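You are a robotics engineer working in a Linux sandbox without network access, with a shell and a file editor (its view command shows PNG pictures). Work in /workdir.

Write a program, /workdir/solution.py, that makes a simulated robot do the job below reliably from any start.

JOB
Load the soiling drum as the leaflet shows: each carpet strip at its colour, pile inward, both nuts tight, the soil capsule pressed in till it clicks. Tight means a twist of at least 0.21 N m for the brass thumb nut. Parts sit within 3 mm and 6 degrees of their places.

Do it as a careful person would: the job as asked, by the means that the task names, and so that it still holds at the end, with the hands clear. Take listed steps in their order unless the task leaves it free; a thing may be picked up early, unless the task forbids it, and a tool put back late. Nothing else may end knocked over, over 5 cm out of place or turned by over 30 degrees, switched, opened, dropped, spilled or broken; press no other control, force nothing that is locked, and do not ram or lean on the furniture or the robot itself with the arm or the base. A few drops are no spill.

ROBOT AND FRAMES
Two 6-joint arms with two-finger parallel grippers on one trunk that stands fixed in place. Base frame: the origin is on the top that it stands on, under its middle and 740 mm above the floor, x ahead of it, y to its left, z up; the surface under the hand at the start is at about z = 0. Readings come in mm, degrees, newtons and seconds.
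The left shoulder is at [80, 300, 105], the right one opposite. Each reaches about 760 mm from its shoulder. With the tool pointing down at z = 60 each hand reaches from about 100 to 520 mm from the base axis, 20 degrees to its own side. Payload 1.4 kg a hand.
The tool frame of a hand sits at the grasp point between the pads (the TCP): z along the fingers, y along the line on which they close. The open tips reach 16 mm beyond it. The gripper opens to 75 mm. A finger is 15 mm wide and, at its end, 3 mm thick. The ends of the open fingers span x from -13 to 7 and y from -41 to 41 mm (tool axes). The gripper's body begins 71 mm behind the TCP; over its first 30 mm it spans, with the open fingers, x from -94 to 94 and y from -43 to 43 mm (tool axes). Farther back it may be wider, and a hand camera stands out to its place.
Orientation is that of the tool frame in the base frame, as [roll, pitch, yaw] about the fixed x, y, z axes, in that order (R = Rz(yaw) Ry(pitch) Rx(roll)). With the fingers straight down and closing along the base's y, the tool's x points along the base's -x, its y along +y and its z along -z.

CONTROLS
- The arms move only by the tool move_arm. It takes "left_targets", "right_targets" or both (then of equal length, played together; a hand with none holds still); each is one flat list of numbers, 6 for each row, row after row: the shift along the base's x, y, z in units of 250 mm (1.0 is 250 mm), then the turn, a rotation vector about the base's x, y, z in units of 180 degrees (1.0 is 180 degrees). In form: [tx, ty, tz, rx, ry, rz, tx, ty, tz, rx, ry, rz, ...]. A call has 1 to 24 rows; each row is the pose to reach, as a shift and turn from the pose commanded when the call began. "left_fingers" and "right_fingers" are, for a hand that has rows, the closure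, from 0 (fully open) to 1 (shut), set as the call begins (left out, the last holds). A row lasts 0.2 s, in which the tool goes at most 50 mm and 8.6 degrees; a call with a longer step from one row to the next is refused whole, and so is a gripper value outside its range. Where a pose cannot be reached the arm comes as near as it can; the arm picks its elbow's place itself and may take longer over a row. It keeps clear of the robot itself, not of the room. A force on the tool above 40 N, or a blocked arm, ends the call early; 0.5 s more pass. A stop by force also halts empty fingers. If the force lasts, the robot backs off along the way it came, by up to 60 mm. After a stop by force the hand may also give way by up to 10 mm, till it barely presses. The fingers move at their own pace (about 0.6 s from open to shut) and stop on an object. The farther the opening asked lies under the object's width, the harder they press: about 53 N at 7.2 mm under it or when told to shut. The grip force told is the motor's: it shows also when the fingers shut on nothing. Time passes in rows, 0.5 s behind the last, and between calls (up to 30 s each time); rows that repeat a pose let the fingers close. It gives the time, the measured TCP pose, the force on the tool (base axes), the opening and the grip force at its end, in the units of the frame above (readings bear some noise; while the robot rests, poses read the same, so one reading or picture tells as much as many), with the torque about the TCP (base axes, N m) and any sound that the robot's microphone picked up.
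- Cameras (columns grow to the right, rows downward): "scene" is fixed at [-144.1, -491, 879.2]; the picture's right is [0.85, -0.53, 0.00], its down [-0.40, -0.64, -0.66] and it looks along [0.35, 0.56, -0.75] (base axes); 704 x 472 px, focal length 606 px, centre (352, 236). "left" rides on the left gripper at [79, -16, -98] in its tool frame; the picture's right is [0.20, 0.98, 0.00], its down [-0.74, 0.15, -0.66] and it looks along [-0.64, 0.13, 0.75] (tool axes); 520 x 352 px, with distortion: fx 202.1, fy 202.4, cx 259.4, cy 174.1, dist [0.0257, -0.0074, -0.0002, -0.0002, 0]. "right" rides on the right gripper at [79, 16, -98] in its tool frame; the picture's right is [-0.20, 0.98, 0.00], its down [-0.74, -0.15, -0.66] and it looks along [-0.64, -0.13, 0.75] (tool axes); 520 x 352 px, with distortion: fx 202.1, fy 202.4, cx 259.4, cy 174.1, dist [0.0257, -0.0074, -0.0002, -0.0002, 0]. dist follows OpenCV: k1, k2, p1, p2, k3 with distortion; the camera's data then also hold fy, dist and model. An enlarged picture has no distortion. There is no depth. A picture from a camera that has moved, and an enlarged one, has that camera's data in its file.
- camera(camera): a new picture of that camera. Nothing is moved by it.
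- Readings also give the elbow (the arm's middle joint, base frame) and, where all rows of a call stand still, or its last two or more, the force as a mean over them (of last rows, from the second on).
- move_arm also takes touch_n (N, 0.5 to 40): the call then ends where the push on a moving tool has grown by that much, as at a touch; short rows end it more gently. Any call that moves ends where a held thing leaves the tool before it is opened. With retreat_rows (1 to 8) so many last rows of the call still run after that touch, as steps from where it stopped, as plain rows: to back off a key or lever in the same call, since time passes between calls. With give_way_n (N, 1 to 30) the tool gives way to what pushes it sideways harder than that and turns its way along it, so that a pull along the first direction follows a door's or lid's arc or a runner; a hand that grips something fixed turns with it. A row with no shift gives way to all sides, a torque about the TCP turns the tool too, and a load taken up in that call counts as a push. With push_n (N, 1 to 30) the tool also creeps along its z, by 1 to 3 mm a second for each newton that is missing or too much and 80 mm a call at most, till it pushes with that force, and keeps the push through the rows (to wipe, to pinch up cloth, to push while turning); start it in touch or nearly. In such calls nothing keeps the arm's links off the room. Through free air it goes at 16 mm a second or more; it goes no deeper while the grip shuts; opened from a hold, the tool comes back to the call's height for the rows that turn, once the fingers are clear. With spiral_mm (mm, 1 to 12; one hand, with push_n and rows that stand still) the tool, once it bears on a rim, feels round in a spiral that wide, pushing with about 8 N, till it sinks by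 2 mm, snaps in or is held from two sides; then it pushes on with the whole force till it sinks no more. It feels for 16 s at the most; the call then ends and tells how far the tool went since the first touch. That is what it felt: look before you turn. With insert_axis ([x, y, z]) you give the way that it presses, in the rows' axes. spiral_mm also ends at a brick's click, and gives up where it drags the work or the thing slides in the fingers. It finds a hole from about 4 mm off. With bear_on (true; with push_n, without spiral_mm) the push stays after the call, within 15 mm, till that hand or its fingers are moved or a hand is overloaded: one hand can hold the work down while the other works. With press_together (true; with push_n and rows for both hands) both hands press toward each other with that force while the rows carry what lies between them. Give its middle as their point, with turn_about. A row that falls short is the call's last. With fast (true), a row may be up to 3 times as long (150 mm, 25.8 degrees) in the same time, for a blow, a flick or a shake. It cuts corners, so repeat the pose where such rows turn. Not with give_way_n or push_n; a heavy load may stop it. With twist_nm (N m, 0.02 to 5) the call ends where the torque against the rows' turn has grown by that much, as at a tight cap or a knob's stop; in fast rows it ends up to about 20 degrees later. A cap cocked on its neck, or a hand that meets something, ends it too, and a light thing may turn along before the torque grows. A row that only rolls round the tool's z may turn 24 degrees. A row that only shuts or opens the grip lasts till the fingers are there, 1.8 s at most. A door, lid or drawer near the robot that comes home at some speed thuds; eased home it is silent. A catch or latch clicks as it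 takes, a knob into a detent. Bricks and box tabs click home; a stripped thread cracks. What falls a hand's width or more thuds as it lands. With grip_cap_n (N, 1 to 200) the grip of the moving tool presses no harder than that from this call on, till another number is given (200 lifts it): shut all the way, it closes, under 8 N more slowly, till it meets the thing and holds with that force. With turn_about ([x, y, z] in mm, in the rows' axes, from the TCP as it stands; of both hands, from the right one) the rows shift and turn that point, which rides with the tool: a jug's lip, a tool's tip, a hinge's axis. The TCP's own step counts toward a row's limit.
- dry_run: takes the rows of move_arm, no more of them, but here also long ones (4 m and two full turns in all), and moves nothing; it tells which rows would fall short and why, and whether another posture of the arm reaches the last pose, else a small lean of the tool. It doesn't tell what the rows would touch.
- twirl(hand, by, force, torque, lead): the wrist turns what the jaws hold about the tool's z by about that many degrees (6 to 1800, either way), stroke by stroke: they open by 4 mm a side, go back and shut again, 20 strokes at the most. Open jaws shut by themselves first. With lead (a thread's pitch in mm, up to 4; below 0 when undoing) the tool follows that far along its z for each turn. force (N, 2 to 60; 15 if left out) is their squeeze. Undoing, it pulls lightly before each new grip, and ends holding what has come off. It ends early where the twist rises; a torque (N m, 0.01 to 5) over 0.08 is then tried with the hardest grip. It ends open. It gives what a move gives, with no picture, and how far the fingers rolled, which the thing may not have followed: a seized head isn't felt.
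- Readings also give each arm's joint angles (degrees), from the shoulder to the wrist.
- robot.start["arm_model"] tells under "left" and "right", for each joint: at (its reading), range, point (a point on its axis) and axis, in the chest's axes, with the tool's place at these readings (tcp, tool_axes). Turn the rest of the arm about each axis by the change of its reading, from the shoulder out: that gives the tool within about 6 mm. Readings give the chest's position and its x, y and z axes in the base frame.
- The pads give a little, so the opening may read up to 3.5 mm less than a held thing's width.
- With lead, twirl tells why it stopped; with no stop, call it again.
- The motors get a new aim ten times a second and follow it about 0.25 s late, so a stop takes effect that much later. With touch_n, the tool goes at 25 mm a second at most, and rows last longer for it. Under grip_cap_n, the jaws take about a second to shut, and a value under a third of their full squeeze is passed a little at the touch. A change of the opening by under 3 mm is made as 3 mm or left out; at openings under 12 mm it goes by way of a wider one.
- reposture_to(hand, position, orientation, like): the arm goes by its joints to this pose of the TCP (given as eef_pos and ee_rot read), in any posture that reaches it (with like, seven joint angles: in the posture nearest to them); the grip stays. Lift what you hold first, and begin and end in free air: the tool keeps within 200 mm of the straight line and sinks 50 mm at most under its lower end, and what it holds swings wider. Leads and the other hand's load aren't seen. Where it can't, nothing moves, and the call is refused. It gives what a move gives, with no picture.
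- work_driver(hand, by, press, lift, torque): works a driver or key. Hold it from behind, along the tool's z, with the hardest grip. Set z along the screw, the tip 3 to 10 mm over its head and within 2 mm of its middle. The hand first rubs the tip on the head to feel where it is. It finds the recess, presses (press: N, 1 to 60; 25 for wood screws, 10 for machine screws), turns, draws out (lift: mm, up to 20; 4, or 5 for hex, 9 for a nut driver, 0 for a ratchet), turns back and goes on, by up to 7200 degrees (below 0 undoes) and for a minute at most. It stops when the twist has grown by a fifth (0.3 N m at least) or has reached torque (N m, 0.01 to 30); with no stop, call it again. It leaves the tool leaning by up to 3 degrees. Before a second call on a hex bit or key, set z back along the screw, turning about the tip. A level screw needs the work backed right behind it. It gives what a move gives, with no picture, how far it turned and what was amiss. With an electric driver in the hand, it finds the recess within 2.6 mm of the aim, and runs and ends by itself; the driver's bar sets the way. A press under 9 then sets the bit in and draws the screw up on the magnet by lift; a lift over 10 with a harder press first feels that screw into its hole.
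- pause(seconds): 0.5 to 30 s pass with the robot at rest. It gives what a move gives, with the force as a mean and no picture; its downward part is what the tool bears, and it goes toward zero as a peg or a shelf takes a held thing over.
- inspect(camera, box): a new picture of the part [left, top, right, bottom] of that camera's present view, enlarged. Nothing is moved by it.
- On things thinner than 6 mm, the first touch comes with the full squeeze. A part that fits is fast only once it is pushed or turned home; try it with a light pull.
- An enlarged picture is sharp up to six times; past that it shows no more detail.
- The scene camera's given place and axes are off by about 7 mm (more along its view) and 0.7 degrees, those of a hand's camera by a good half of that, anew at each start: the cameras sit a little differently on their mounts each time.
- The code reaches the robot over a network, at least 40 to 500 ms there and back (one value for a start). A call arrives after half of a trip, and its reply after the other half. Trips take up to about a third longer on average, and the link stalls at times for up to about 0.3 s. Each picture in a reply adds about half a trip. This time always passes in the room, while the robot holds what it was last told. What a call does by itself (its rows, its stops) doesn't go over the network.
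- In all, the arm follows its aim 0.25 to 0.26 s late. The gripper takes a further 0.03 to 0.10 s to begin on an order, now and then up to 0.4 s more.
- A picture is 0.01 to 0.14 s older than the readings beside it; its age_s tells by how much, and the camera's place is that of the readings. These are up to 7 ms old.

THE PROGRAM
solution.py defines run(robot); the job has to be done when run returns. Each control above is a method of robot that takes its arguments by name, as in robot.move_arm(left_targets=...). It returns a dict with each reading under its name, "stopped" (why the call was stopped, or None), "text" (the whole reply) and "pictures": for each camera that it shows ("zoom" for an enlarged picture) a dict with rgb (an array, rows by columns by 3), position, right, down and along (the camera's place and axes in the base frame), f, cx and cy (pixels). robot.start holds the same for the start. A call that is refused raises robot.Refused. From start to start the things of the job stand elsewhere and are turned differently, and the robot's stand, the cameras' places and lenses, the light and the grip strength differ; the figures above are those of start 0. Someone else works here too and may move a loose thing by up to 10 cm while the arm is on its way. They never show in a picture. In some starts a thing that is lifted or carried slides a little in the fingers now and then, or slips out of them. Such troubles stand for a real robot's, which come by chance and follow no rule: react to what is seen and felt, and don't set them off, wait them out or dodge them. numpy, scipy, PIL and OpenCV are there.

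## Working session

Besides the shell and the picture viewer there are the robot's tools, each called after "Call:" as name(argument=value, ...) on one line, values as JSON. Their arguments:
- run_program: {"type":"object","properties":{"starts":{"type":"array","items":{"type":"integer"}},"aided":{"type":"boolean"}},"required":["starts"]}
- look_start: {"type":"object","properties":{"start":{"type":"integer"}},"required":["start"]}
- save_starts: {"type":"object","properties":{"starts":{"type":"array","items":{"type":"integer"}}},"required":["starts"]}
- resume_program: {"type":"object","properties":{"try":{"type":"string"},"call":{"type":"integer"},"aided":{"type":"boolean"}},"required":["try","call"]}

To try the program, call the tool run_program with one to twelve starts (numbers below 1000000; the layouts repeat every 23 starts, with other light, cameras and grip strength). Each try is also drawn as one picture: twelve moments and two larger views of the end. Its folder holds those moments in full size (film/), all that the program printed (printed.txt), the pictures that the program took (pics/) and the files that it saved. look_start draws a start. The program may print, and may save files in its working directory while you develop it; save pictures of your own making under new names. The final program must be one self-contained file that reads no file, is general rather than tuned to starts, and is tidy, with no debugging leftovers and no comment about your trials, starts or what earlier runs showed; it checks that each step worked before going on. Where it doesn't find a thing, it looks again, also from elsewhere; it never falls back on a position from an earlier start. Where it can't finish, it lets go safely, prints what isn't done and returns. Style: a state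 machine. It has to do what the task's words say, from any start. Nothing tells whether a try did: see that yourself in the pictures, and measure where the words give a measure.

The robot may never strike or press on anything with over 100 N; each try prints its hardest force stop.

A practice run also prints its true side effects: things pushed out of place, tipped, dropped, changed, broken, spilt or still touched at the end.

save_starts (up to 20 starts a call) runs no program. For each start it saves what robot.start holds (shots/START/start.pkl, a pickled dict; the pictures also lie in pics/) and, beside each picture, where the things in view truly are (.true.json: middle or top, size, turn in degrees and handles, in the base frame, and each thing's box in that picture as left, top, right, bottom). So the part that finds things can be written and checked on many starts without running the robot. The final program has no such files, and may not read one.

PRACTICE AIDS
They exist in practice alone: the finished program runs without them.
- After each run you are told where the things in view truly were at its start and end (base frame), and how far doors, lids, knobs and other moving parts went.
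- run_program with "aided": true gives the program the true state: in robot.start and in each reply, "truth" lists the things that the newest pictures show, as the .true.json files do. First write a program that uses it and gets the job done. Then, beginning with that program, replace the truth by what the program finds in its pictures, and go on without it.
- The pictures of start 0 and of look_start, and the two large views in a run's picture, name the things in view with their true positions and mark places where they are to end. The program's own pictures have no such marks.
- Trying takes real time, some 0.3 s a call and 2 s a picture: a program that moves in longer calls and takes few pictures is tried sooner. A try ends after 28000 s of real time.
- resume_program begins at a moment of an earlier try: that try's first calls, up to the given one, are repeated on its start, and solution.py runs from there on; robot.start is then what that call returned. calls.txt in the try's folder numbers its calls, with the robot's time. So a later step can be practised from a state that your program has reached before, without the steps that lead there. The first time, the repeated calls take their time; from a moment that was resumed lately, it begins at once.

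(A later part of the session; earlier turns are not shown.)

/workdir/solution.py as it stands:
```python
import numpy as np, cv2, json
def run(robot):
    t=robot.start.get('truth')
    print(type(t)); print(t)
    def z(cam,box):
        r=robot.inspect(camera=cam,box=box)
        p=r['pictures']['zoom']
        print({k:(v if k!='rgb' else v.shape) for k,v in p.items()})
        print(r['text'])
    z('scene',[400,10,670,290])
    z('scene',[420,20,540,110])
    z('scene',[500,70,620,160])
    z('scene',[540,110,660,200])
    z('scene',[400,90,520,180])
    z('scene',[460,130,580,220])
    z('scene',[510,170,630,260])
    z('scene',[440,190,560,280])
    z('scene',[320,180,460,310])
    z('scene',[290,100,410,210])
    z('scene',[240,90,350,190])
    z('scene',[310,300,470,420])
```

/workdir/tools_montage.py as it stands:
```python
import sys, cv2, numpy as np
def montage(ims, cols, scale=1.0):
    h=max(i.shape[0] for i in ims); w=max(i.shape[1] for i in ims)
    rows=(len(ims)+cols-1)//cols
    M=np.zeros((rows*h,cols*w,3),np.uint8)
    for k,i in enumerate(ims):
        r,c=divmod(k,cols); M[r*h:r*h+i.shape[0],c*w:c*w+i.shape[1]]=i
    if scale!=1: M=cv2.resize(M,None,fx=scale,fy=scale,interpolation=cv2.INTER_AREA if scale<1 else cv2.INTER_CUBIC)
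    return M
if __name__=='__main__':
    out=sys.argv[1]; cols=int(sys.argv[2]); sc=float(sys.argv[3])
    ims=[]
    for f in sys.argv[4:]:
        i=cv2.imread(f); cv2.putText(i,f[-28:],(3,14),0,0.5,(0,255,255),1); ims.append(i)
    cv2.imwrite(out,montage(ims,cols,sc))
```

View /workdir/v/a.png

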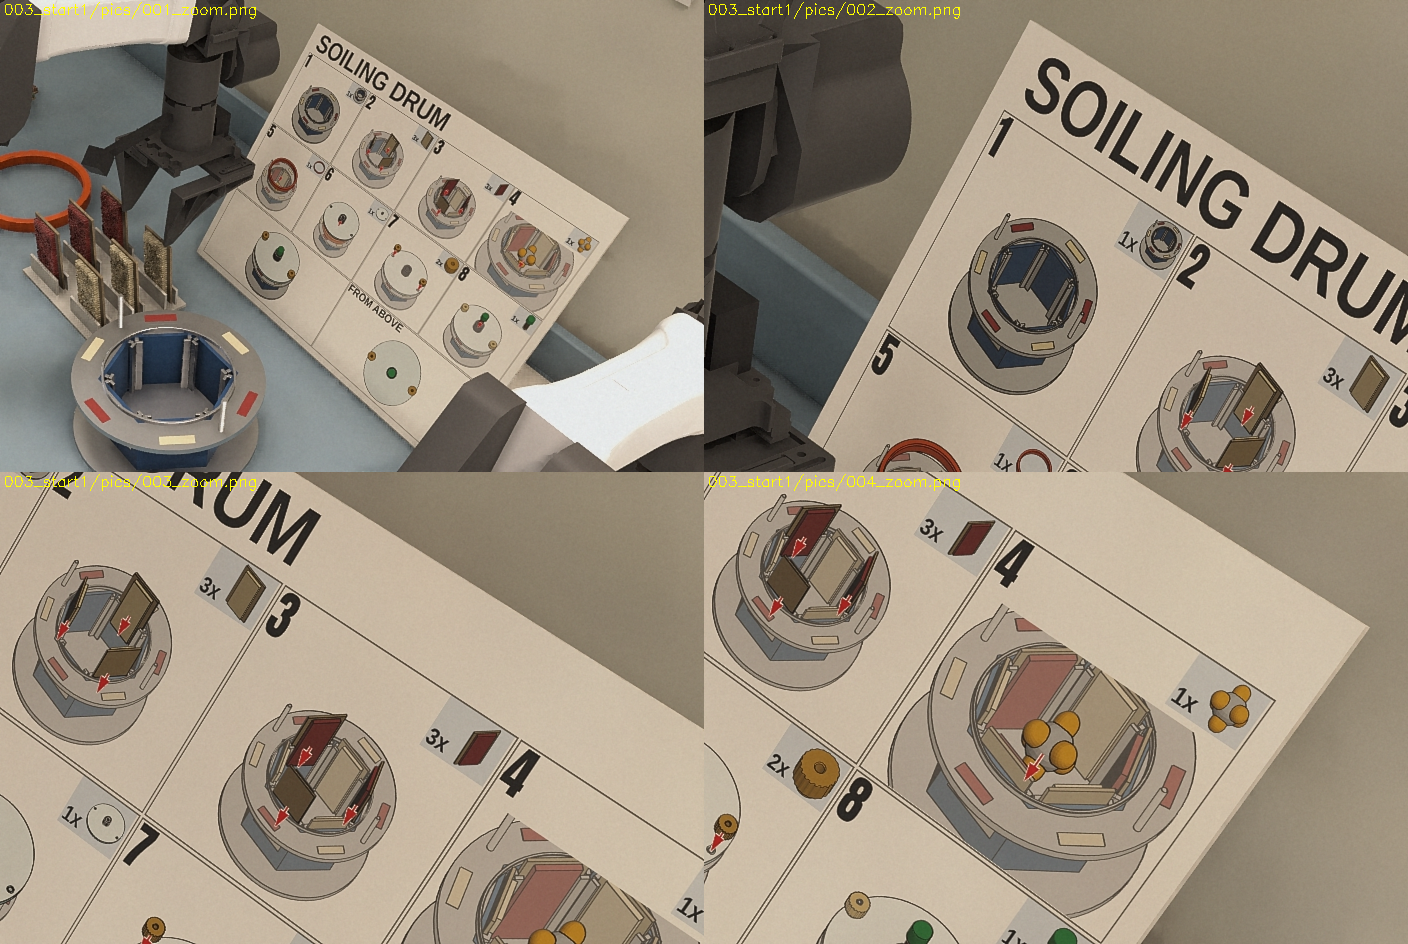

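View /workdir/v/b.png

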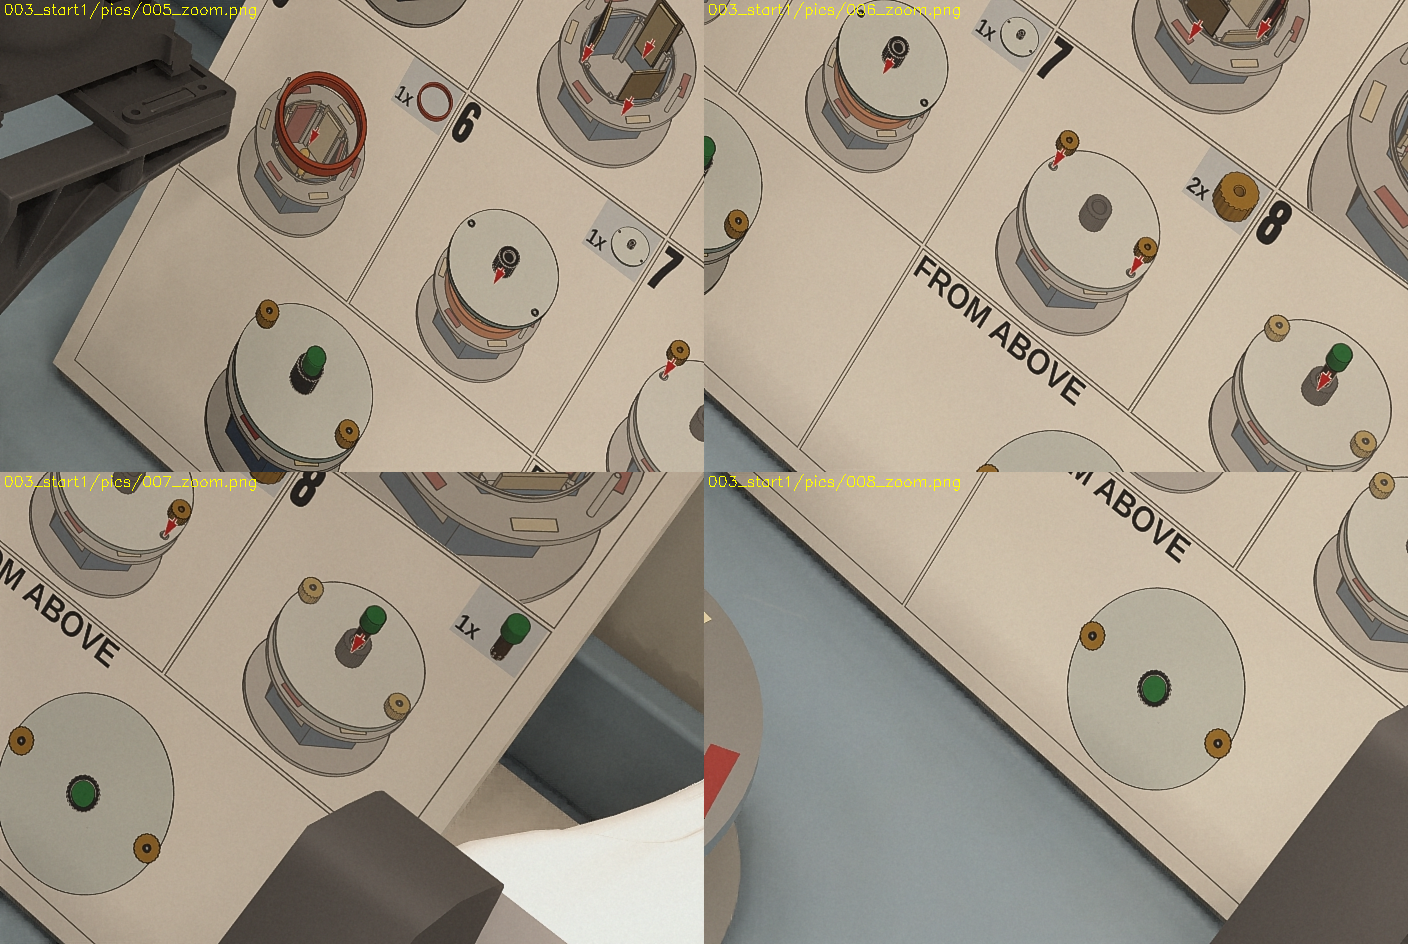

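View /workdir/v/c.png

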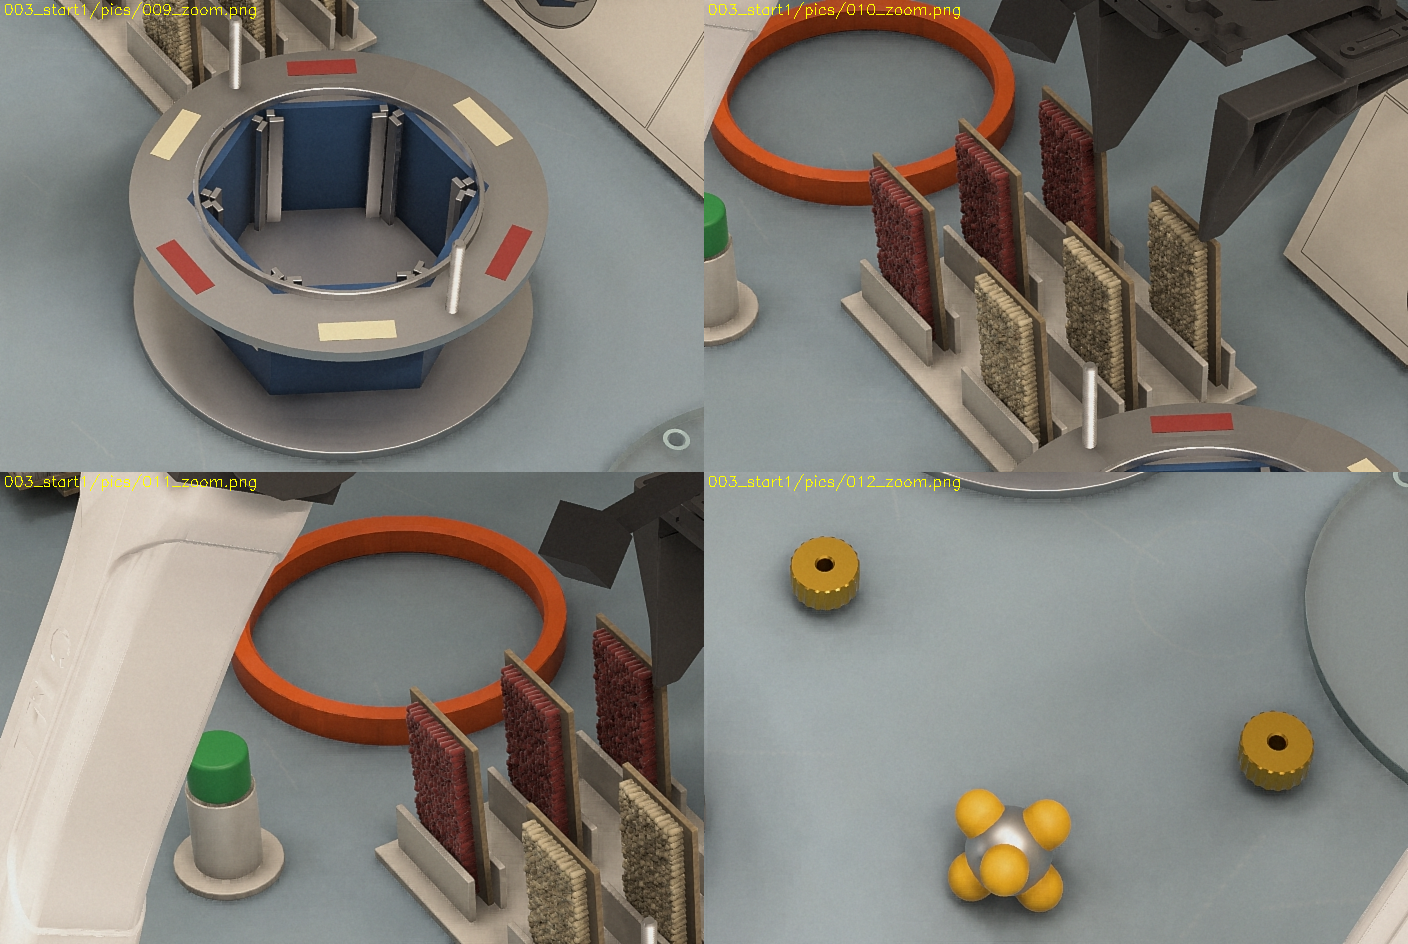

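```bash
cd /workdir; cat > lib0.py <<'E'
import numpy as np, cv2, pickle, time
from scipy.spatial.transform import Rotation as Rot
def Rz(a): return Rot.from_euler('z',a,degrees=True).as_matrix()
DOWN=np.diag([-1.,1.,-1.])
class H:
    def __init__(s,robot):
        s.r=robot; s.last=robot.start; s.log=[]
    def pose(s,h):
        return np.array(s.last[h+'_eef_pos'],float), Rot.from_euler('xyz',s.last[h+'_ee_rot'],degrees=True).as_matrix()
    def rel(s,h,dp,rv=(0,0,0),step=30,astep=7,hold=1,**kw):
        dp=np.array(dp,float); rv=np.array(rv,float)
        n=max(1,int(np.ceil(max(np.linalg.norm(dp)/step,np.linalg.norm(rv)/astep))))
        while n>22:
            f=20/n; s.rel(h,dp*f,rv*f,step*1.01,astep*1.01,0,**kw); dp=dp*(1-f); rv=rv*(1-f); n-=20
        rows=[np.r_[dp/250,rv/180]*min(1,(i+1)/n) for i in range(n+hold)]
        t=time.time()
        s.last=s.r.move_arm(**{h+'_targets':[float(x) for x in np.ravel(rows)]},**kw)
        s.log.append(('move',h,dp,rv,kw,{k:v for k,v in s.last.items() if k!='pictures'}))
        if s.last['stopped']: print('STOP',s.last['stopped'])
        return s.last
    def go(s,h,p,R,it=1,**kw):
        for i in range(it):
            p0,R0=s.pose(h)
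            s.rel(h,np.array(p)-p0,Rot.from_matrix(R@R0.T).as_rotvec(degrees=True),**kw)
            p0,R0=s.pose(h)
            print(h,'err',np.round(p0-p,1),np.round(Rot.from_matrix(R0@R.T).as_rotvec(degrees=True),1),'F',s.last[h+'_wrist_force'])
    def pic(s,cam,box=None,tag=''):
        r=s.r.camera(camera=cam) if box is None else s.r.inspect(camera=cam,box=box)
        p=r['pictures'][cam if box is None else 'zoom']
        s.log.append(('pic',cam,box,tag,p,{k:v for k,v in s.last.items() if k!='pictures'}))
        return p
    def save(s): pickle.dump(s.log,open('log.pkl','wb'))
E
cat lib0.py > solution.py; cat >> solution.py <<'E'
def run(robot):
    h=H(robot)
    r=h.rel('left',[0,0,80])
    print(r['text']); print(r.keys(), r.get('pictures',{}).keys())
    h.go('left',[300,250,220],DOWN,it=3)
    h.go('left',[330,110,200],DOWN,it=4)
    h.pic('left'); h.pic('left',[130,0,390,176]); h.pic('scene')
    h.go('left',[295,110,200],Rz(-90)@DOWN,it=3)
    h.pic('left'); h.pic('scene')
    r=robot.camera(camera='left'); print(r['text'], r.keys())
    for d in ([1,0,0],)*6+([-1,0,0],)*8+([0,1,0],)*6+([0,-1,0],)*8+([0,0,1],)*8+([0,0,-1],)*12:
        h.rel('left',d); print(d,h.last['left_eef_pos'],h.last['left_ee_rot'],h.last['left_wrist_force'],h.last['left_joint angles'],h.last['t'])
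    h.rel('left',[0,0,0],left_fingers=1.0,hold=4)
    h.pic('left'); h.pic('left',[200,100,320,200])
    h.save()
E
```

```text
(no output)
```

Call:
run_program(starts=[1])

```text
start 1: the program ran to its end; ended at 62 s after 68 calls; force stops 0; side effects: none; picture: runs/004_start1/film.png
truly, at the start (base frame, mm): cream carpet strip middle [312.0, 285.0, 48.0], turned -90.0 degrees; red carpet strip middle [312.0, 375.0, 48.0], turned -90.0 degrees; cream carpet strip middle [358.0, 285.0, 48.0], turned -90.0 degrees; red carpet strip middle [358.0, 375.0, 48.0], turned -90.0 degrees; cream carpet strip middle [404.0, 285.0, 48.0], turned -90.0 degrees; red carpet strip middle [404.0, 375.0, 48.0], turned -90.0 degrees; studded tumbler middle [125.0, -109.0, 19.0], turned -118.0 degrees; orange seal ring middle [383.0, 538.0, 8.0], turned -92.0 degrees; clear drum lid middle [374.0, -139.0, 17.0], turned -91.0 degrees; brass thumb nut middle [138.0, 39.0, 10.0], turned -102.0 degrees; brass thumb nut middle [239.0, -129.0, 10.0], turned -107.0 degrees; soil capsule middle [240.0, 440.0, 34.0], turned -90.0 degrees; notebook middle [575.0, -370.0, 7.0], turned -86.0 degrees; soiling drum middle [295.0, 110.0, 61.0], turned -90.0 degrees; leaflet middle [588.0, 110.0, 133.0], turned -90.0 degrees
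truly, at the end (base frame, mm): cream carpet strip middle [312.0, 285.0, 48.0], turned -90.0 degrees; red carpet strip middle [312.0, 375.0, 48.0], turned -90.0 degrees; cream carpet strip middle [358.0, 285.0, 48.0], turned -90.0 degrees; red carpet strip middle [358.0, 375.0, 48.0], turned -90.0 degrees; cream carpet strip middle [404.0, 285.0, 48.0], turned -90.0 degrees; red carpet strip middle [404.0, 375.0, 48.0], turned -90.0 degrees; studded tumbler middle [125.0, -109.0, 19.0], turned -118.0 degrees; orange seal ring middle [383.0, 538.0, 8.0], turned -92.0 degrees; clear drum lid middle [374.0, -139.0, 17.0], turned -91.0 degrees; brass thumb nut middle [138.0, 39.0, 10.0], turned -102.0 degrees; brass thumb nut middle [239.0, -129.0, 10.0], turned -107.0 degrees; soil capsule middle [240.0, 440.0, 34.0], turned -90.0 degrees; soiling drum middle [295.0, 110.0, 61.0], turned -90.0 degrees; notebook middle [575.0, -370.0, 7.0], turned -86.0 degrees; leaflet middle [588.0, 110.0, 133.0], turned -90.0 degrees
 0.0, 76.7, 87.5, 89.9, -4.7] 38.9
[0, -1, 0] [331.2, 186.7, 175.0] [180.0, 1.5, 152.2] [-0.9, 1.2, -0.1] [23.3, 14.4, 0.0, 76.7, 87.5, 89.9, -4.5] 39.9
[0, 0, 1] [331.2, 186.7, 175.1] [180.0, 1.5, 152.2] [-0.1, 0.4, -0.4] [23.3, 14.4, 0.0, 76.7, 87.5, 89.9, -4.5] 40.9
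[0, 0, 1] [332.1, 186.3, 176.1] [180.0, 1.7, 152.2] [0.3, 0.1, -1.8] [23.3, 14.5, 0.0, 76.2, 87.6, 89.9, -4.5] 41.9
[0, 0, 1] [332.2, 186.3, 176.1] [180.0, 1.7, 152.2] [-0.9, 1.0, -0.7] [23.3, 14.5, 0.0, 76.2, 87.6, 89.9, -4.5] 42.9
[0, 0, 1] [332.2, 186.3, 176.1] [180.0, 1.7, 152.2] [0.2, 0.0, -1.2] [23.3, 14.5, 0.0, 76.2, 87.6, 89.9, -4.5] 43.9
[0, 0, 1] [333.1, 185.4, 177.0] [-180.0, 2.0, 152.2] [-0.6, -0.1, -0.5] [23.3, 14.5, 0.0, 75.9, 87.6, 89.9, -4.4] 45.0
[0, 0, 1] [333.1, 185.4, 177.0] [-180.0, 2.0, 152.2] [1.0, -1.2, -0.5] [23.3, 14.5, 0.0, 75.9, 87.6, 89.9, -4.4] 45.8
[0, 0, 1] [333.1, 185.3, 177.0] [-180.0, 2.0, 152.2] [0.8, 0.2, -0.8] [23.3, 14.5, 0.0, 75.9, 87.6, 89.9, -4.4] 46.8
[0, 0, 1] [333.1, 185.5, 177.1] [-180.0, 2.0, 152.5] [1.0, -0.6, 1.1] [23.3, 14.5, 0.0, 75.9, 87.6, 89.9, -4.2] 47.8
[0, 0, -1] [333.0, 185.4, 177.1] [-180.0, 2.0, 152.5] [0.5, -1.0, 0.2] [23.3, 14.5, 0.0, 75.9, 87.6, 89.9, -4.2] 48.8
[0, 0, -1] [332.7, 185.3, 176.8] [-180.0, 1.9, 152.4] [-0.9, 0.3, -1.0] [23.4, 14.5, 0.0, 76.0, 87.6, 89.9, -4.2] 49.8
[0, 0, -1] [332.7, 185.9, 176.6] [180.0, 1.9, 152.5] [1.2, -0.2, -0.3] [23.3, 14.5, 0.0, 76.1, 87.5, 89.9, -4.2] 50.8
[0, 0, -1] [332.1, 186.1, 175.9] [180.0, 1.8, 152.5] [0.6, -0.1, 0.4] [23.2, 14.5, 0.0, 76.3, 87.5, 89.9, -4.2] 51.9
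[0, 0, -1] [331.5, 186.7, 174.1] [180.0, 1.6, 152.5] [0.7, -1.1, 0.4] [23.2, 14.3, 0.0, 77.0, 87.1, 89.9, -4.2] 52.9
[0, 0, -1] [331.5, 186.3, 173.0] [180.0, 1.6, 152.5] [0.7, -0.3, 0.5] [23.3, 14.3, 0.0, 77.3, 86.9, 89.9, -4.2] 53.9
[0, 0, -1] [331.4, 186.4, 171.9] [180.0, 1.6, 152.5] [1.1, -0.7, -0.1] [23.3, 14.2, 0.0, 77.6, 86.7, 89.9, -4.2] 54.9
[0, 0, -1] [332.1, 186.1, 171.9] [180.0, 1.8, 152.5] [0.8, 0.1, -0.2] [23.3, 14.2, 0.0, 77.6, 86.5, 89.9, -4.2] 56.0
[0, 0, -1] [332.2, 185.9, 170.2] [180.0, 1.7, 152.5] [0.7, -0.6, 0.6] [23.3, 14.2, 0.0, 78.0, 86.2, 89.9, -4.2] 57.0
[0, 0, -1] [332.3, 185.9, 169.7] [180.0, 1.7, 152.5] [0.7, -0.3, 0.6] [23.3, 14.2, 0.0, 78.1, 86.0, 89.9, -4.2] 58.0
[0, 0, -1] [332.4, 186.4, 168.3] [180.0, 1.7, 152.5] [1.4, -0.9, 0.4] [23.2, 14.2, 0.0, 78.4, 85.7, 89.9, -4.3] 59.0
[0, 0, -1] [332.5, 186.9, 167.1] [-180.0, 1.8, 152.5] [0.3, -1.1, 0.9] [23.1, 14.0, 0.0, 79.0, 85.3, 89.9, -4.3] 60.0
```

```bash
cd /workdir; d=$(ls -d runs/* | tail -1); ls $d $d/pics; cat $d/printed.txt
```

```text
runs/004_start1:
calls.txt
film
film.png
log.pkl
pics
printed.txt
solution.py

runs/004_start1/pics:
000_left.json
000_left.png
000_right.json
000_right.png
000_scene.json
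000_scene.png
010_left.json
010_left.png
011_zoom.json
011_zoom.png
012_scene.json
012_scene.png
016_left.json
016_left.png
017_scene.json
017_scene.png
018_left.json
018_left.png
077_left.json
077_left.png
078_zoom.json
078_zoom.png
t: 1.0
left_eef_pos: [400.9, 296.8, 149.6]
left_ee_rot: [-179.8, 0.2, 179.9]
left_wrist_force: [-2.1, 0.2, -0.7]
left_torque: [0.01, -0.05, 0.04]
left_width: 75.0
left_gripper_force: 0.0
left_joint angles: [0.4, 26.2, 0.0, 66.5, 87.0, 89.8, 0.3]
left_elbow: [197.0, 299.1, 341.9]
left hand out of reach, approached as far as the arm can: row 2 (row 2: joint 4 at its end (1 is at the shoulder); short by 18.0 mm and 0.0 degrees)
right_eef_pos: [397.9, -297.1, 120.2]
right_ee_rot: [179.9, -1.7, -180.0]
right_wrist_force: [-0.6, -0.7, -1.3]
right_torque: [-0.01, -0.01, 0.04]
right_width: 75.0
right_gripper_force: 0.1
right_joint angles: [0.4, 26.4, 0.0, 73.3, 82.0, 89.9, 0.4]
right_elbow: [198.0, -299.2, 340.8]
left joints allow a turn about the tool's z of: [120.0, -120.0]
chest position: [0.0, -0.0, 104.9]
chest axes: [[1.0, 0.0, 0.0], [0.0, 1.0, 0.0], [0.0, 0.0, 1.0]]
dict_keys(['stopped', 'text', 't', 'left_eef_pos', 'left_ee_rot', 'left_wrist_force', 'left_torque', 'left_width', 'left_gripper_force', 'left_joint angles', 'left_elbow', 'left hand out of reach, approached as far as the arm can', 'right_eef_pos', 'right_ee_rot', 'right_wrist_force', 'right_torque', 'right_width', 'right_gripper_force', 'right_joint angles', 'right_elbow', "left joints allow a turn about the tool's z of", 'chest position', 'chest axes', 'pictures']) dict_keys([])
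left err [ 86.3  42.  -64.7] [-0.3  0.1 -0.1] F [1.2, -0.3, 0.6]
left err [ 77.5  38.2 -59.3] [-0.3 -0.2 -0.1] F [1.4, -0.8, 0.2]
left err [ 72.4  35.4 -56.5] [-0.3 -0.3 -0.1] F [1.3, -0.3, 0.1]
left err [ 34.7 147.8 -34.4] [-0.4 -0.5 -0.3] F [2.9, 0.4, 0.5]
left err [ 30.8 130.6 -31.8] [-0.3 -0.8 -0.1] F [1.0, 0.2, 0.4]
left err [ 28.8 122.3 -31.7] [-0.3 -0.7 -0.1] F [-0.2, 0.4, -0.6]
left err [ 26.2 113.4 -29.8] [-0.5 -1.  -0.1] F [1.0, 0.7, 0.9]
left err [ 48.8  95.4 -27.2] [-1.2 -0.5 76.4] F [-0.8, 0.9, -2.2]
left err [ 43.5  86.4 -26. ] [-1.2 -0.8 69.5] F [1.8, 0.3, 0.6]
left err [ 39.9  78.6 -25.8] [-1.3 -0.8 62.5] F [-1.4, 1.1, -1.7]
taken dict_keys(['stopped', 'text', 'taken', 'pictures'])
[1, 0, 0] [335.3, 188.9, 174.4] [180.0, 1.4, 152.5] [-0.1, 0.2, -0.8] [22.6, 15.1, 0.0, 75.9, 87.6, 89.9, -4.9] 12.3
[1, 0, 0] [335.3, 188.9, 174.4] [180.0, 1.4, 152.5] [-0.4, -0.8, -1.2] [22.6, 15.1, 0.0, 75.9, 87.6, 89.9, -4.9] 13.3
[1, 0, 0] [336.8, 188.4, 175.3] [180.0, 1.8, 152.5] [-1.0, 0.4, -0.9] [22.6, 15.2, 0.0, 75.5, 87.6, 89.9, -4.9] 14.4
[1, 0, 0] [338.7, 188.1, 175.3] [-180.0, 1.9, 152.4] [0.4, 0.0, 0.6] [22.5, 15.5, 0.0, 75.1, 87.5, 89.9, -5.1] 15.4
[1, 0, 0] [339.2, 187.9, 174.8] [-180.0, 1.8, 152.4] [-0.8, -0.8, -1.0] [22.5, 15.7, 0.0, 75.0, 87.5, 89.9, -5.1] 16.5
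[1, 0, 0] [340.2, 187.7, 175.1] [-180.0, 1.9, 152.4] [-0.8, -0.4, -1.5] [22.5, 15.8, 0.0, 74.7, 87.5, 89.9, -5.1] 17.5
[-1, 0, 0] [340.1, 187.5, 175.1] [-180.0, 1.9, 152.4] [-0.8, 1.6, 0.5] [22.5, 15.8, 0.0, 74.7, 87.5, 89.9, -5.1] 18.5
[-1, 0, 0] [339.7, 187.4, 174.8] [179.9, 1.8, 152.3] [1.3, -0.7, 0.2] [22.6, 15.8, 0.0, 74.9, 87.5, 89.9, -5.0] 19.5
[-1, 0, 0] [338.0, 187.9, 173.6] [180.0, 1.5, 152.3] [0.6, -0.9, 0.7] [22.6, 15.7, 0.0, 75.3, 87.5, 89.9, -5.0] 20.5
[-1, 0, 0] [337.2, 187.7, 174.2] [-180.0, 1.6, 152.3] [1.4, -0.2, 0.7] [22.7, 15.5, 0.0, 75.4, 87.5, 89.9, -5.0] 21.6
[-1, 0, 0] [336.5, 188.4, 174.2] [180.0, 1.5, 152.3] [0.7, -0.4, 0.5] [22.7, 15.3, 0.0, 75.6, 87.5, 89.9, -5.0] 22.6
[-1, 0, 0] [335.6, 188.6, 174.2] [180.0, 1.4, 152.3] [1.2, -0.3, -0.1] [22.7, 15.1, 0.0, 75.9, 87.6, 89.9, -5.0] 23.6
[-1, 0, 0] [333.9, 188.6, 174.5] [180.0, 1.3, 152.3] [-1.6, 0.7, -0.9] [22.8, 14.9, 0.0, 76.1, 87.6, 89.9, -4.9] 24.6
[-1, 0, 0] [332.9, 188.4, 174.6] [180.0, 1.4, 152.2] [1.8, 0.2, 0.3] [22.9, 14.6, 0.0, 76.4, 87.6, 89.9, -4.9] 25.6
[0, 1, 0] [332.9, 188.7, 174.6] [180.0, 1.4, 152.3] [1.4, 0.2, -0.4] [22.9, 14.6, 0.0, 76.4, 87.6, 89.9, -4.9] 26.6
[0, 1, 0] [333.0, 189.4, 174.6] [180.0, 1.4, 152.3] [1.0, -1.0, -0.3] [22.7, 14.6, 0.0, 76.4, 87.6, 89.9, -5.0] 27.7
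[0, 1, 0] [332.6, 190.2, 174.7] [180.0, 1.4, 152.3] [1.8, 0.1, 0.5] [22.6, 14.5, 0.0, 76.6, 87.6, 89.9, -5.1] 28.7
[0, 1, 0] [332.5, 191.7, 174.8] [180.0, 1.3, 152.3] [1.7, -1.2, 0.1] [22.4, 14.3, 0.0, 76.8, 87.6, 89.9, -5.3] 29.7
[0, 1, 0] [332.5, 191.7, 174.8] [180.0, 1.3, 152.3] [1.0, -0.5, -0.2] [22.4, 14.3, 0.0, 76.8, 87.6, 89.9, -5.3] 30.7
[0, 1, 0] [332.4, 193.3, 174.9] [180.0, 1.3, 152.4] [0.4, -0.6, -0.1] [22.1, 14.2, 0.0, 76.9, 87.6, 89.9, -5.5] 31.7
[0, -1, 0] [332.5, 192.8, 174.8] [180.0, 1.4, 152.3] [0.5, -0.4, 0.6] [22.2, 14.2, 0.0, 76.9, 87.5, 89.9, -5.5] 32.7
[0, -1, 0] [332.4, 192.5, 174.7] [180.0, 1.4, 152.2] [0.4, -1.8, 1.2] [22.3, 14.2, 0.0, 76.9, 87.5, 89.9, -5.5] 33.8
[0, -1, 0] [332.1, 192.0, 174.7] [-180.0, 1.4, 152.3] [0.6, -0.4, 0.5] [22.4, 14.2, 0.0, 76.9, 87.5, 89.9, -5.3] 34.8
[0, -1, 0] [331.9, 190.9, 174.8] [-180.0, 1.4, 152.3] [0.3, 0.4, 0.0] [22.6, 14.2, 0.0, 76.9, 87.5, 89.9, -5.2] 35.8
[0, -1, 0] [332.4, 189.9, 175.0] [180.0, 1.5, 152.2] [-0.1, 1.3, -0.8] [22.7, 14.3, 0.0, 76.7, 87.5, 89.9, -5.0] 36.8
[0, -1, 0] [332.1, 189.1, 175.0] [180.0, 1.5, 152.2] [-0.6, 1.0, -1.4] [22.8, 14.3, 0.0, 76.7, 87.5, 89.9, -4.9] 37.8
[0, -1, 0] [331.6, 187.9, 174.9] [180.0, 1.5, 152.2] [-1.3, 0.3, -1.0] [23.1, 14.3, 0.0, 76.7, 87.5, 89.9, -4.7] 38.9
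[0, -1, 0] [331.2, 186.7, 175.0] [180.0, 1.5, 152.2] [-0.9, 1.2, -0.1] [23.3, 14.4, 0.0, 76.7, 87.5, 89.9, -4.5] 39.9
[0, 0, 1] [331.2, 186.7, 175.1] [180.0, 1.5, 152.2] [-0.1, 0.4, -0.4] [23.3, 14.4, 0.0, 76.7, 87.5, 89.9, -4.5] 40.9
[0, 0, 1] [332.1, 186.3, 176.1] [180.0, 1.7, 152.2] [0.3, 0.1, -1.8] [23.3, 14.5, 0.0, 76.2, 87.6, 89.9, -4.5] 41.9
[0, 0, 1] [332.2, 186.3, 176.1] [180.0, 1.7, 152.2] [-0.9, 1.0, -0.7] [23.3, 14.5, 0.0, 76.2, 87.6, 89.9, -4.5] 42.9
[0, 0, 1] [332.2, 186.3, 176.1] [180.0, 1.7, 152.2] [0.2, 0.0, -1.2] [23.3, 14.5, 0.0, 76.2, 87.6, 89.9, -4.5] 43.9
[0, 0, 1] [333.1, 185.4, 177.0] [-180.0, 2.0, 152.2] [-0.6, -0.1, -0.5] [23.3, 14.5, 0.0, 75.9, 87.6, 89.9, -4.4] 45.0
[0, 0, 1] [333.1, 185.4, 177.0] [-180.0, 2.0, 152.2] [1.0, -1.2, -0.5] [23.3, 14.5, 0.0, 75.9, 87.6, 89.9, -4.4] 45.8
[0, 0, 1] [333.1, 185.3, 177.0] [-180.0, 2.0, 152.2] [0.8, 0.2, -0.8] [23.3, 14.5, 0.0, 75.9, 87.6, 89.9, -4.4] 46.8
[0, 0, 1] [333.1, 185.5, 177.1] [-180.0, 2.0, 152.5] [1.0, -0.6, 1.1] [23.3, 14.5, 0.0, 75.9, 87.6, 89.9, -4.2] 47.8
[0, 0, -1] [333.0, 185.4, 177.1] [-180.0, 2.0, 152.5] [0.5, -1.0, 0.2] [23.3, 14.5, 0.0, 75.9, 87.6, 89.9, -4.2] 48.8
[0, 0, -1] [332.7, 185.3, 176.8] [-180.0, 1.9, 152.4] [-0.9, 0.3, -1.0] [23.4, 14.5, 0.0, 76.0, 87.6, 89.9, -4.2] 49.8
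[0, 0, -1] [332.7, 185.9, 176.6] [180.0, 1.9, 152.5] [1.2, -0.2, -0.3] [23.3, 14.5, 0.0, 76.1, 87.5, 89.9, -4.2] 50.8
[0, 0, -1] [332.1, 186.1, 175.9] [180.0, 1.8, 152.5] [0.6, -0.1, 0.4] [23.2, 14.5, 0.0, 76.3, 87.5, 89.9, -4.2] 51.9
[0, 0, -1] [331.5, 186.7, 174.1] [180.0, 1.6, 152.5] [0.7, -1.1, 0.4] [23.2, 14.3, 0.0, 77.0, 87.1, 89.9, -4.2] 52.9
[0, 0, -1] [331.5, 186.3, 173.0] [180.0, 1.6, 152.5] [0.7, -0.3, 0.5] [23.3, 14.3, 0.0, 77.3, 86.9, 89.9, -4.2] 53.9
[0, 0, -1] [331.4, 186.4, 171.9] [180.0, 1.6, 152.5] [1.1, -0.7, -0.1] [23.3, 14.2, 0.0, 77.6, 86.7, 89.9, -4.2] 54.9
[0, 0, -1] [332.1, 186.1, 171.9] [180.0, 1.8, 152.5] [0.8, 0.1, -0.2] [23.3, 14.2, 0.0, 77.6, 86.5, 89.9, -4.2] 56.0
[0, 0, -1] [332.2, 185.9, 170.2] [180.0, 1.7, 152.5] [0.7, -0.6, 0.6] [23.3, 14.2, 0.0, 78.0, 86.2, 89.9, -4.2] 57.0
[0, 0, -1] [332.3, 185.9, 169.7] [180.0, 1.7, 152.5] [0.7, -0.3, 0.6] [23.3, 14.2, 0.0, 78.1, 86.0, 89.9, -4.2] 58.0
[0, 0, -1] [332.4, 186.4, 168.3] [180.0, 1.7, 152.5] [1.4, -0.9, 0.4] [23.2, 14.2, 0.0, 78.4, 85.7, 89.9, -4.3] 59.0
[0, 0, -1] [332.5, 186.9, 167.1] [-180.0, 1.8, 152.5] [0.3, -1.1, 0.9] [23.1, 14.0, 0.0, 79.0, 85.3, 89.9, -4.3] 60.0
```

```bash
cd /workdir; cat > kin.py <<'E'
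import numpy as np, pickle
from scipy.spatial.transform import Rotation as Rot
def rv(v): return Rot.from_rotvec(v,degrees=True).as_matrix()
def Rz(a): return rv([0,0,a])
DOWN=np.diag([-1.,1.,-1.])
IDX=[0,1,3,4,5,6]
class Kin:
    def __init__(s,start,h):
        m=start['arm_model'][h]; c=np.array(start['chest position'],float)
        s.at=np.array(m['at'])[IDX]; s.rng=np.array(m['range'])[IDX]
        s.pt=np.array(m['point'])[IDX]+c; s.ax=np.array(m['axis'])[IDX]; s.ax/=np.linalg.norm(s.ax,axis=1)[:,None]
        s.p0=np.array(m['tcp'])+c; u,_,v=np.linalg.svd(np.array(m['tool_axes']).T); s.R0=u@v
    def fk(s,q,jac=False):
        R=np.eye(3); t=np.zeros(3); A=[];P=[]
        for i in range(6):
            A.append(R@s.ax[i]); P.append(R@s.pt[i]+t)
            Ri=rv(s.ax[i]*(q[i]-s.at[i])); t=R@(s.pt[i]-Ri@s.pt[i])+t; R=R@Ri
        p=R@s.p0+t; Rt=R@s.R0
        if not jac: return p,Rt
        A=np.array(A);P=np.array(P)
        return p,Rt,np.r_[np.cross(A,p-P).T*np.pi/180,A.T]
    def ik(s,p,R,q=None):
        q=s.at.copy() if q is None else np.array(q,float)
        for _ in range(60):
            p0,R0,J=s.fk(q,True)
            e=np.r_[p-p0,Rot.from_matrix(R@R0.T).as_rotvec(degrees=True)]
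            if np.abs(e).max()<1e-3: break
            d=np.linalg.solve(J.T@J+1e-3*np.eye(6),J.T@e); q=q+d*min(1,20/np.abs(d).max())
        return q,np.abs(e).max()
E
python3 - <<'E'
from kin import *
np.set_printoptions(precision=1,suppress=True,linewidth=150)
st=pickle.load(open('shots/1/start.pkl','rb')); k=Kin(st,'left')
L=pickle.load(open('runs/004_start1/log.pkl','rb'))
for e in L[:14]:
    r=e[-1]; q=np.array(r['left_joint angles'])[IDX]; p,R=k.fk(q)
    Rm=Rot.from_euler('xyz',r['left_ee_rot'],degrees=True).as_matrix()
    print(q,p-r['left_eef_pos'],Rot.from_matrix(R@Rm.T).as_rotvec(degrees=True))
for s in range(6):
    st=pickle.load(open(f'shots/{s}/start.pkl','rb')); print(st['chest position'],st['left_eef_pos'],st['right_eef_pos'],st['arm_model']['left']['point'][:2], st['arm_model']['left']['range'])
    for h in('left','right'):
        p=st['pictures'][h]; Rm=Rot.from_euler('xyz',st[h+'_ee_rot'],degrees=True).as_matrix()
        print('  ',Rm.T@(p['position']-st[h+'_eef_pos']),np.round(Rm.T@p['along']*1000),p['f'],p['cx'],p['cy'],p['dist'].tolist())
E
python3 tools_montage.py v/a.png 2 1 runs/004_start1/pics/0{77_left,78_zoom,10_left,17_scene}.png
```

```text
[ 0.4 26.2 66.5 87.  89.8  0.3] [0.4 0.  0.1] [-0.  -0.1  0. ]
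[ 1.1 23.  70.  87.2 89.7  1.1] [-0.3  0.1 -0.4] [0.  0.1 0.1]
[ 1.8 20.7 71.8 87.3 89.7  1.7] [-0.2 -0.3  0. ] [-0.  0.  0.]
[ 2.2 19.5 72.8 87.4 89.7  2.1] [-0.2  0.1 -0.1] [-0.  0.  0.]
[ 6.8 18.1 74.1 87.3 89.6  6.5] [-0.1 -0.3  0.2] [-0.1  0.   0. ]
[ 9.7 17.6 74.2 87.4 89.9  9.6] [ 0.   0.3 -0.2] [0.1 0.  0. ]
[11.1 17.5 74.2 87.5 89.8 11. ] [-0.1 -0.   0.3] [-0.1 -0.   0. ]
[12.6 17.1 74.3 87.4 89.7 12.5] [ 0.2 -0.3 -0. ] [-0.1 -0.1  0. ]
[12.6 17.1 74.3 87.4 89.7 12.5] [ 0.2 -0.3 -0. ] [-0.1 -0.1  0. ]
[12.6 17.1 74.3 87.4 89.7 12.5] [ 0.2 -0.3 -0. ] [-0.1 -0.1  0. ]
[12.6 17.1 74.3 87.4 89.7 12.5] [ 0.2 -0.3 -0. ] [-0.1 -0.1  0. ]
[17.7 15.8 75.5 87.6 89.8  4.1] [-0.2  0.2 -0.5] [0.  0.1 0. ]
[20.4 15.2 75.9 87.5 90.  -0.1] [ 0.   0.1 -0.3] [ 0. -0.  0.]
[22.7 15.1 76.  87.6 89.9 -4.8] [-0.1  0.2 -0.3] [0.1 0.1 0. ]
[0.0, 0.0, 104.9] [396.5, 297.0, 104.5] [398.0, -297.0, 121.0] [[60.0, 300.0, -40.9], [80.0, 299.8, 0.0]] [[-148.0, 173.0], [-88.0, 118.0], [0.0, 0.0], [2.0, 175.0], [-88.0, 88.0], [2.0, 178.0], [-118.0, 118.0]]
   [ 78.4 -15.9 -97.9] [-643.  133.  754.] 202.1 259.4 174.1 [0.0257, -0.0074, -0.0002, -0.0002, 0.0]
   [ 78.2  16.  -97.9] [-642. -135.  754.] 202.1 259.4 174.1 [0.0257, -0.0074, -0.0002, -0.0002, 0.0]
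[0.0, -0.0, 104.9] [398.5, 296.9, 114.9] [397.9, -297.2, 120.3] [[60.0, 300.0, -40.9], [80.0, 299.8, 0.0]] [[-148.0, 173.0], [-88.0, 118.0], [0.0, 0.0], [2.0, 175.0], [-88.0, 88.0], [2.0, 178.0], [-118.0, 118.0]]
   [ 78.8 -16.9 -97.7] [-643.  134.  754.] 202.1 259.4 174.1 [0.0257, -0.0074, -0.0002, -0.0002, 0.0]
   [ 79.   16.4 -98. ] [-643. -132.  754.] 202.1 259.4 174.1 [0.0257, -0.0074, -0.0002, -0.0002, 0.0]
[-0.0, 0.1, 105.0] [397.4, 296.7, 113.2] [398.1, -297.4, 120.0] [[60.0, 300.0, -40.9], [80.0, 299.8, 0.0]] [[-148.0, 173.0], [-88.0, 118.0], [0.0, 0.0], [2.0, 175.0], [-88.0, 88.0], [2.0, 178.0], [-118.0, 118.0]]
   [ 78.8 -16.3 -97.9] [-643.  134.  754.] 202.1 259.4 174.1 [0.0257, -0.0074, -0.0002, -0.0002, 0.0]
   [ 78.5  16.9 -98.1] [-642. -133.  755.] 202.1 259.4 174.1 [0.0257, -0.0074, -0.0002, -0.0002, 0.0]
[0.1, -0.0, 104.9] [398.2, 297.6, 109.0] [396.0, -296.6, 122.3] [[60.0, 300.0, -40.9], [80.0, 299.9, 0.0]] [[-148.0, 173.0], [-88.0, 118.0], [0.0, 0.0], [2.0, 175.0], [-88.0, 88.0], [2.0, 178.0], [-118.0, 118.0]]
   [ 78.3 -16.3 -97.5] [-643.  134.  754.] 202.1 259.4 174.1 [0.0257, -0.0074, -0.0002, -0.0002, 0.0]
   [ 79.2  15.9 -97.8] [-642. -134.  755.] 202.1 259.4 174.1 [0.0257, -0.0074, -0.0002, -0.0002, 0.0]
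[0.0, -0.0, 105.0] [397.2, 297.3, 112.5] [397.8, -297.4, 119.7] [[60.0, 300.0, -40.9], [80.0, 299.8, 0.0]] [[-148.0, 173.0], [-88.0, 118.0], [0.0, 0.0], [2.0, 175.0], [-88.0, 88.0], [2.0, 178.0], [-118.0, 118.0]]
   [ 78.2 -16.  -97.8] [-643.  132.  754.] 202.1 259.4 174.1 [0.0257, -0.0074, -0.0002, -0.0002, 0.0]
   [ 78.6  15.8 -98. ] [-643. -134.  754.] 202.1 259.4 174.1 [0.0257, -0.0074, -0.0002, -0.0002, 0.0]
[0.2, 0.1, 105.0] [397.5, 297.0, 113.1] [398.1, -297.1, 119.8] [[60.0, 300.0, -40.9], [80.0, 299.8, 0.0]] [[-148.0, 173.0], [-88.0, 118.0], [0.0, 0.0], [2.0, 175.0], [-88.0, 88.0], [2.0, 178.0], [-118.0, 118.0]]
   [ 78.2 -16.9 -97.4] [-642.  135.  755.] 202.1 259.4 174.1 [0.0257, -0.0074, -0.0002, -0.0002, 0.0]
   [ 79.   15.8 -98.2] [-643. -132.  755.] 202.1 259.4 174.1 [0.0257, -0.0074, -0.0002, -0.0002, 0.0]
```

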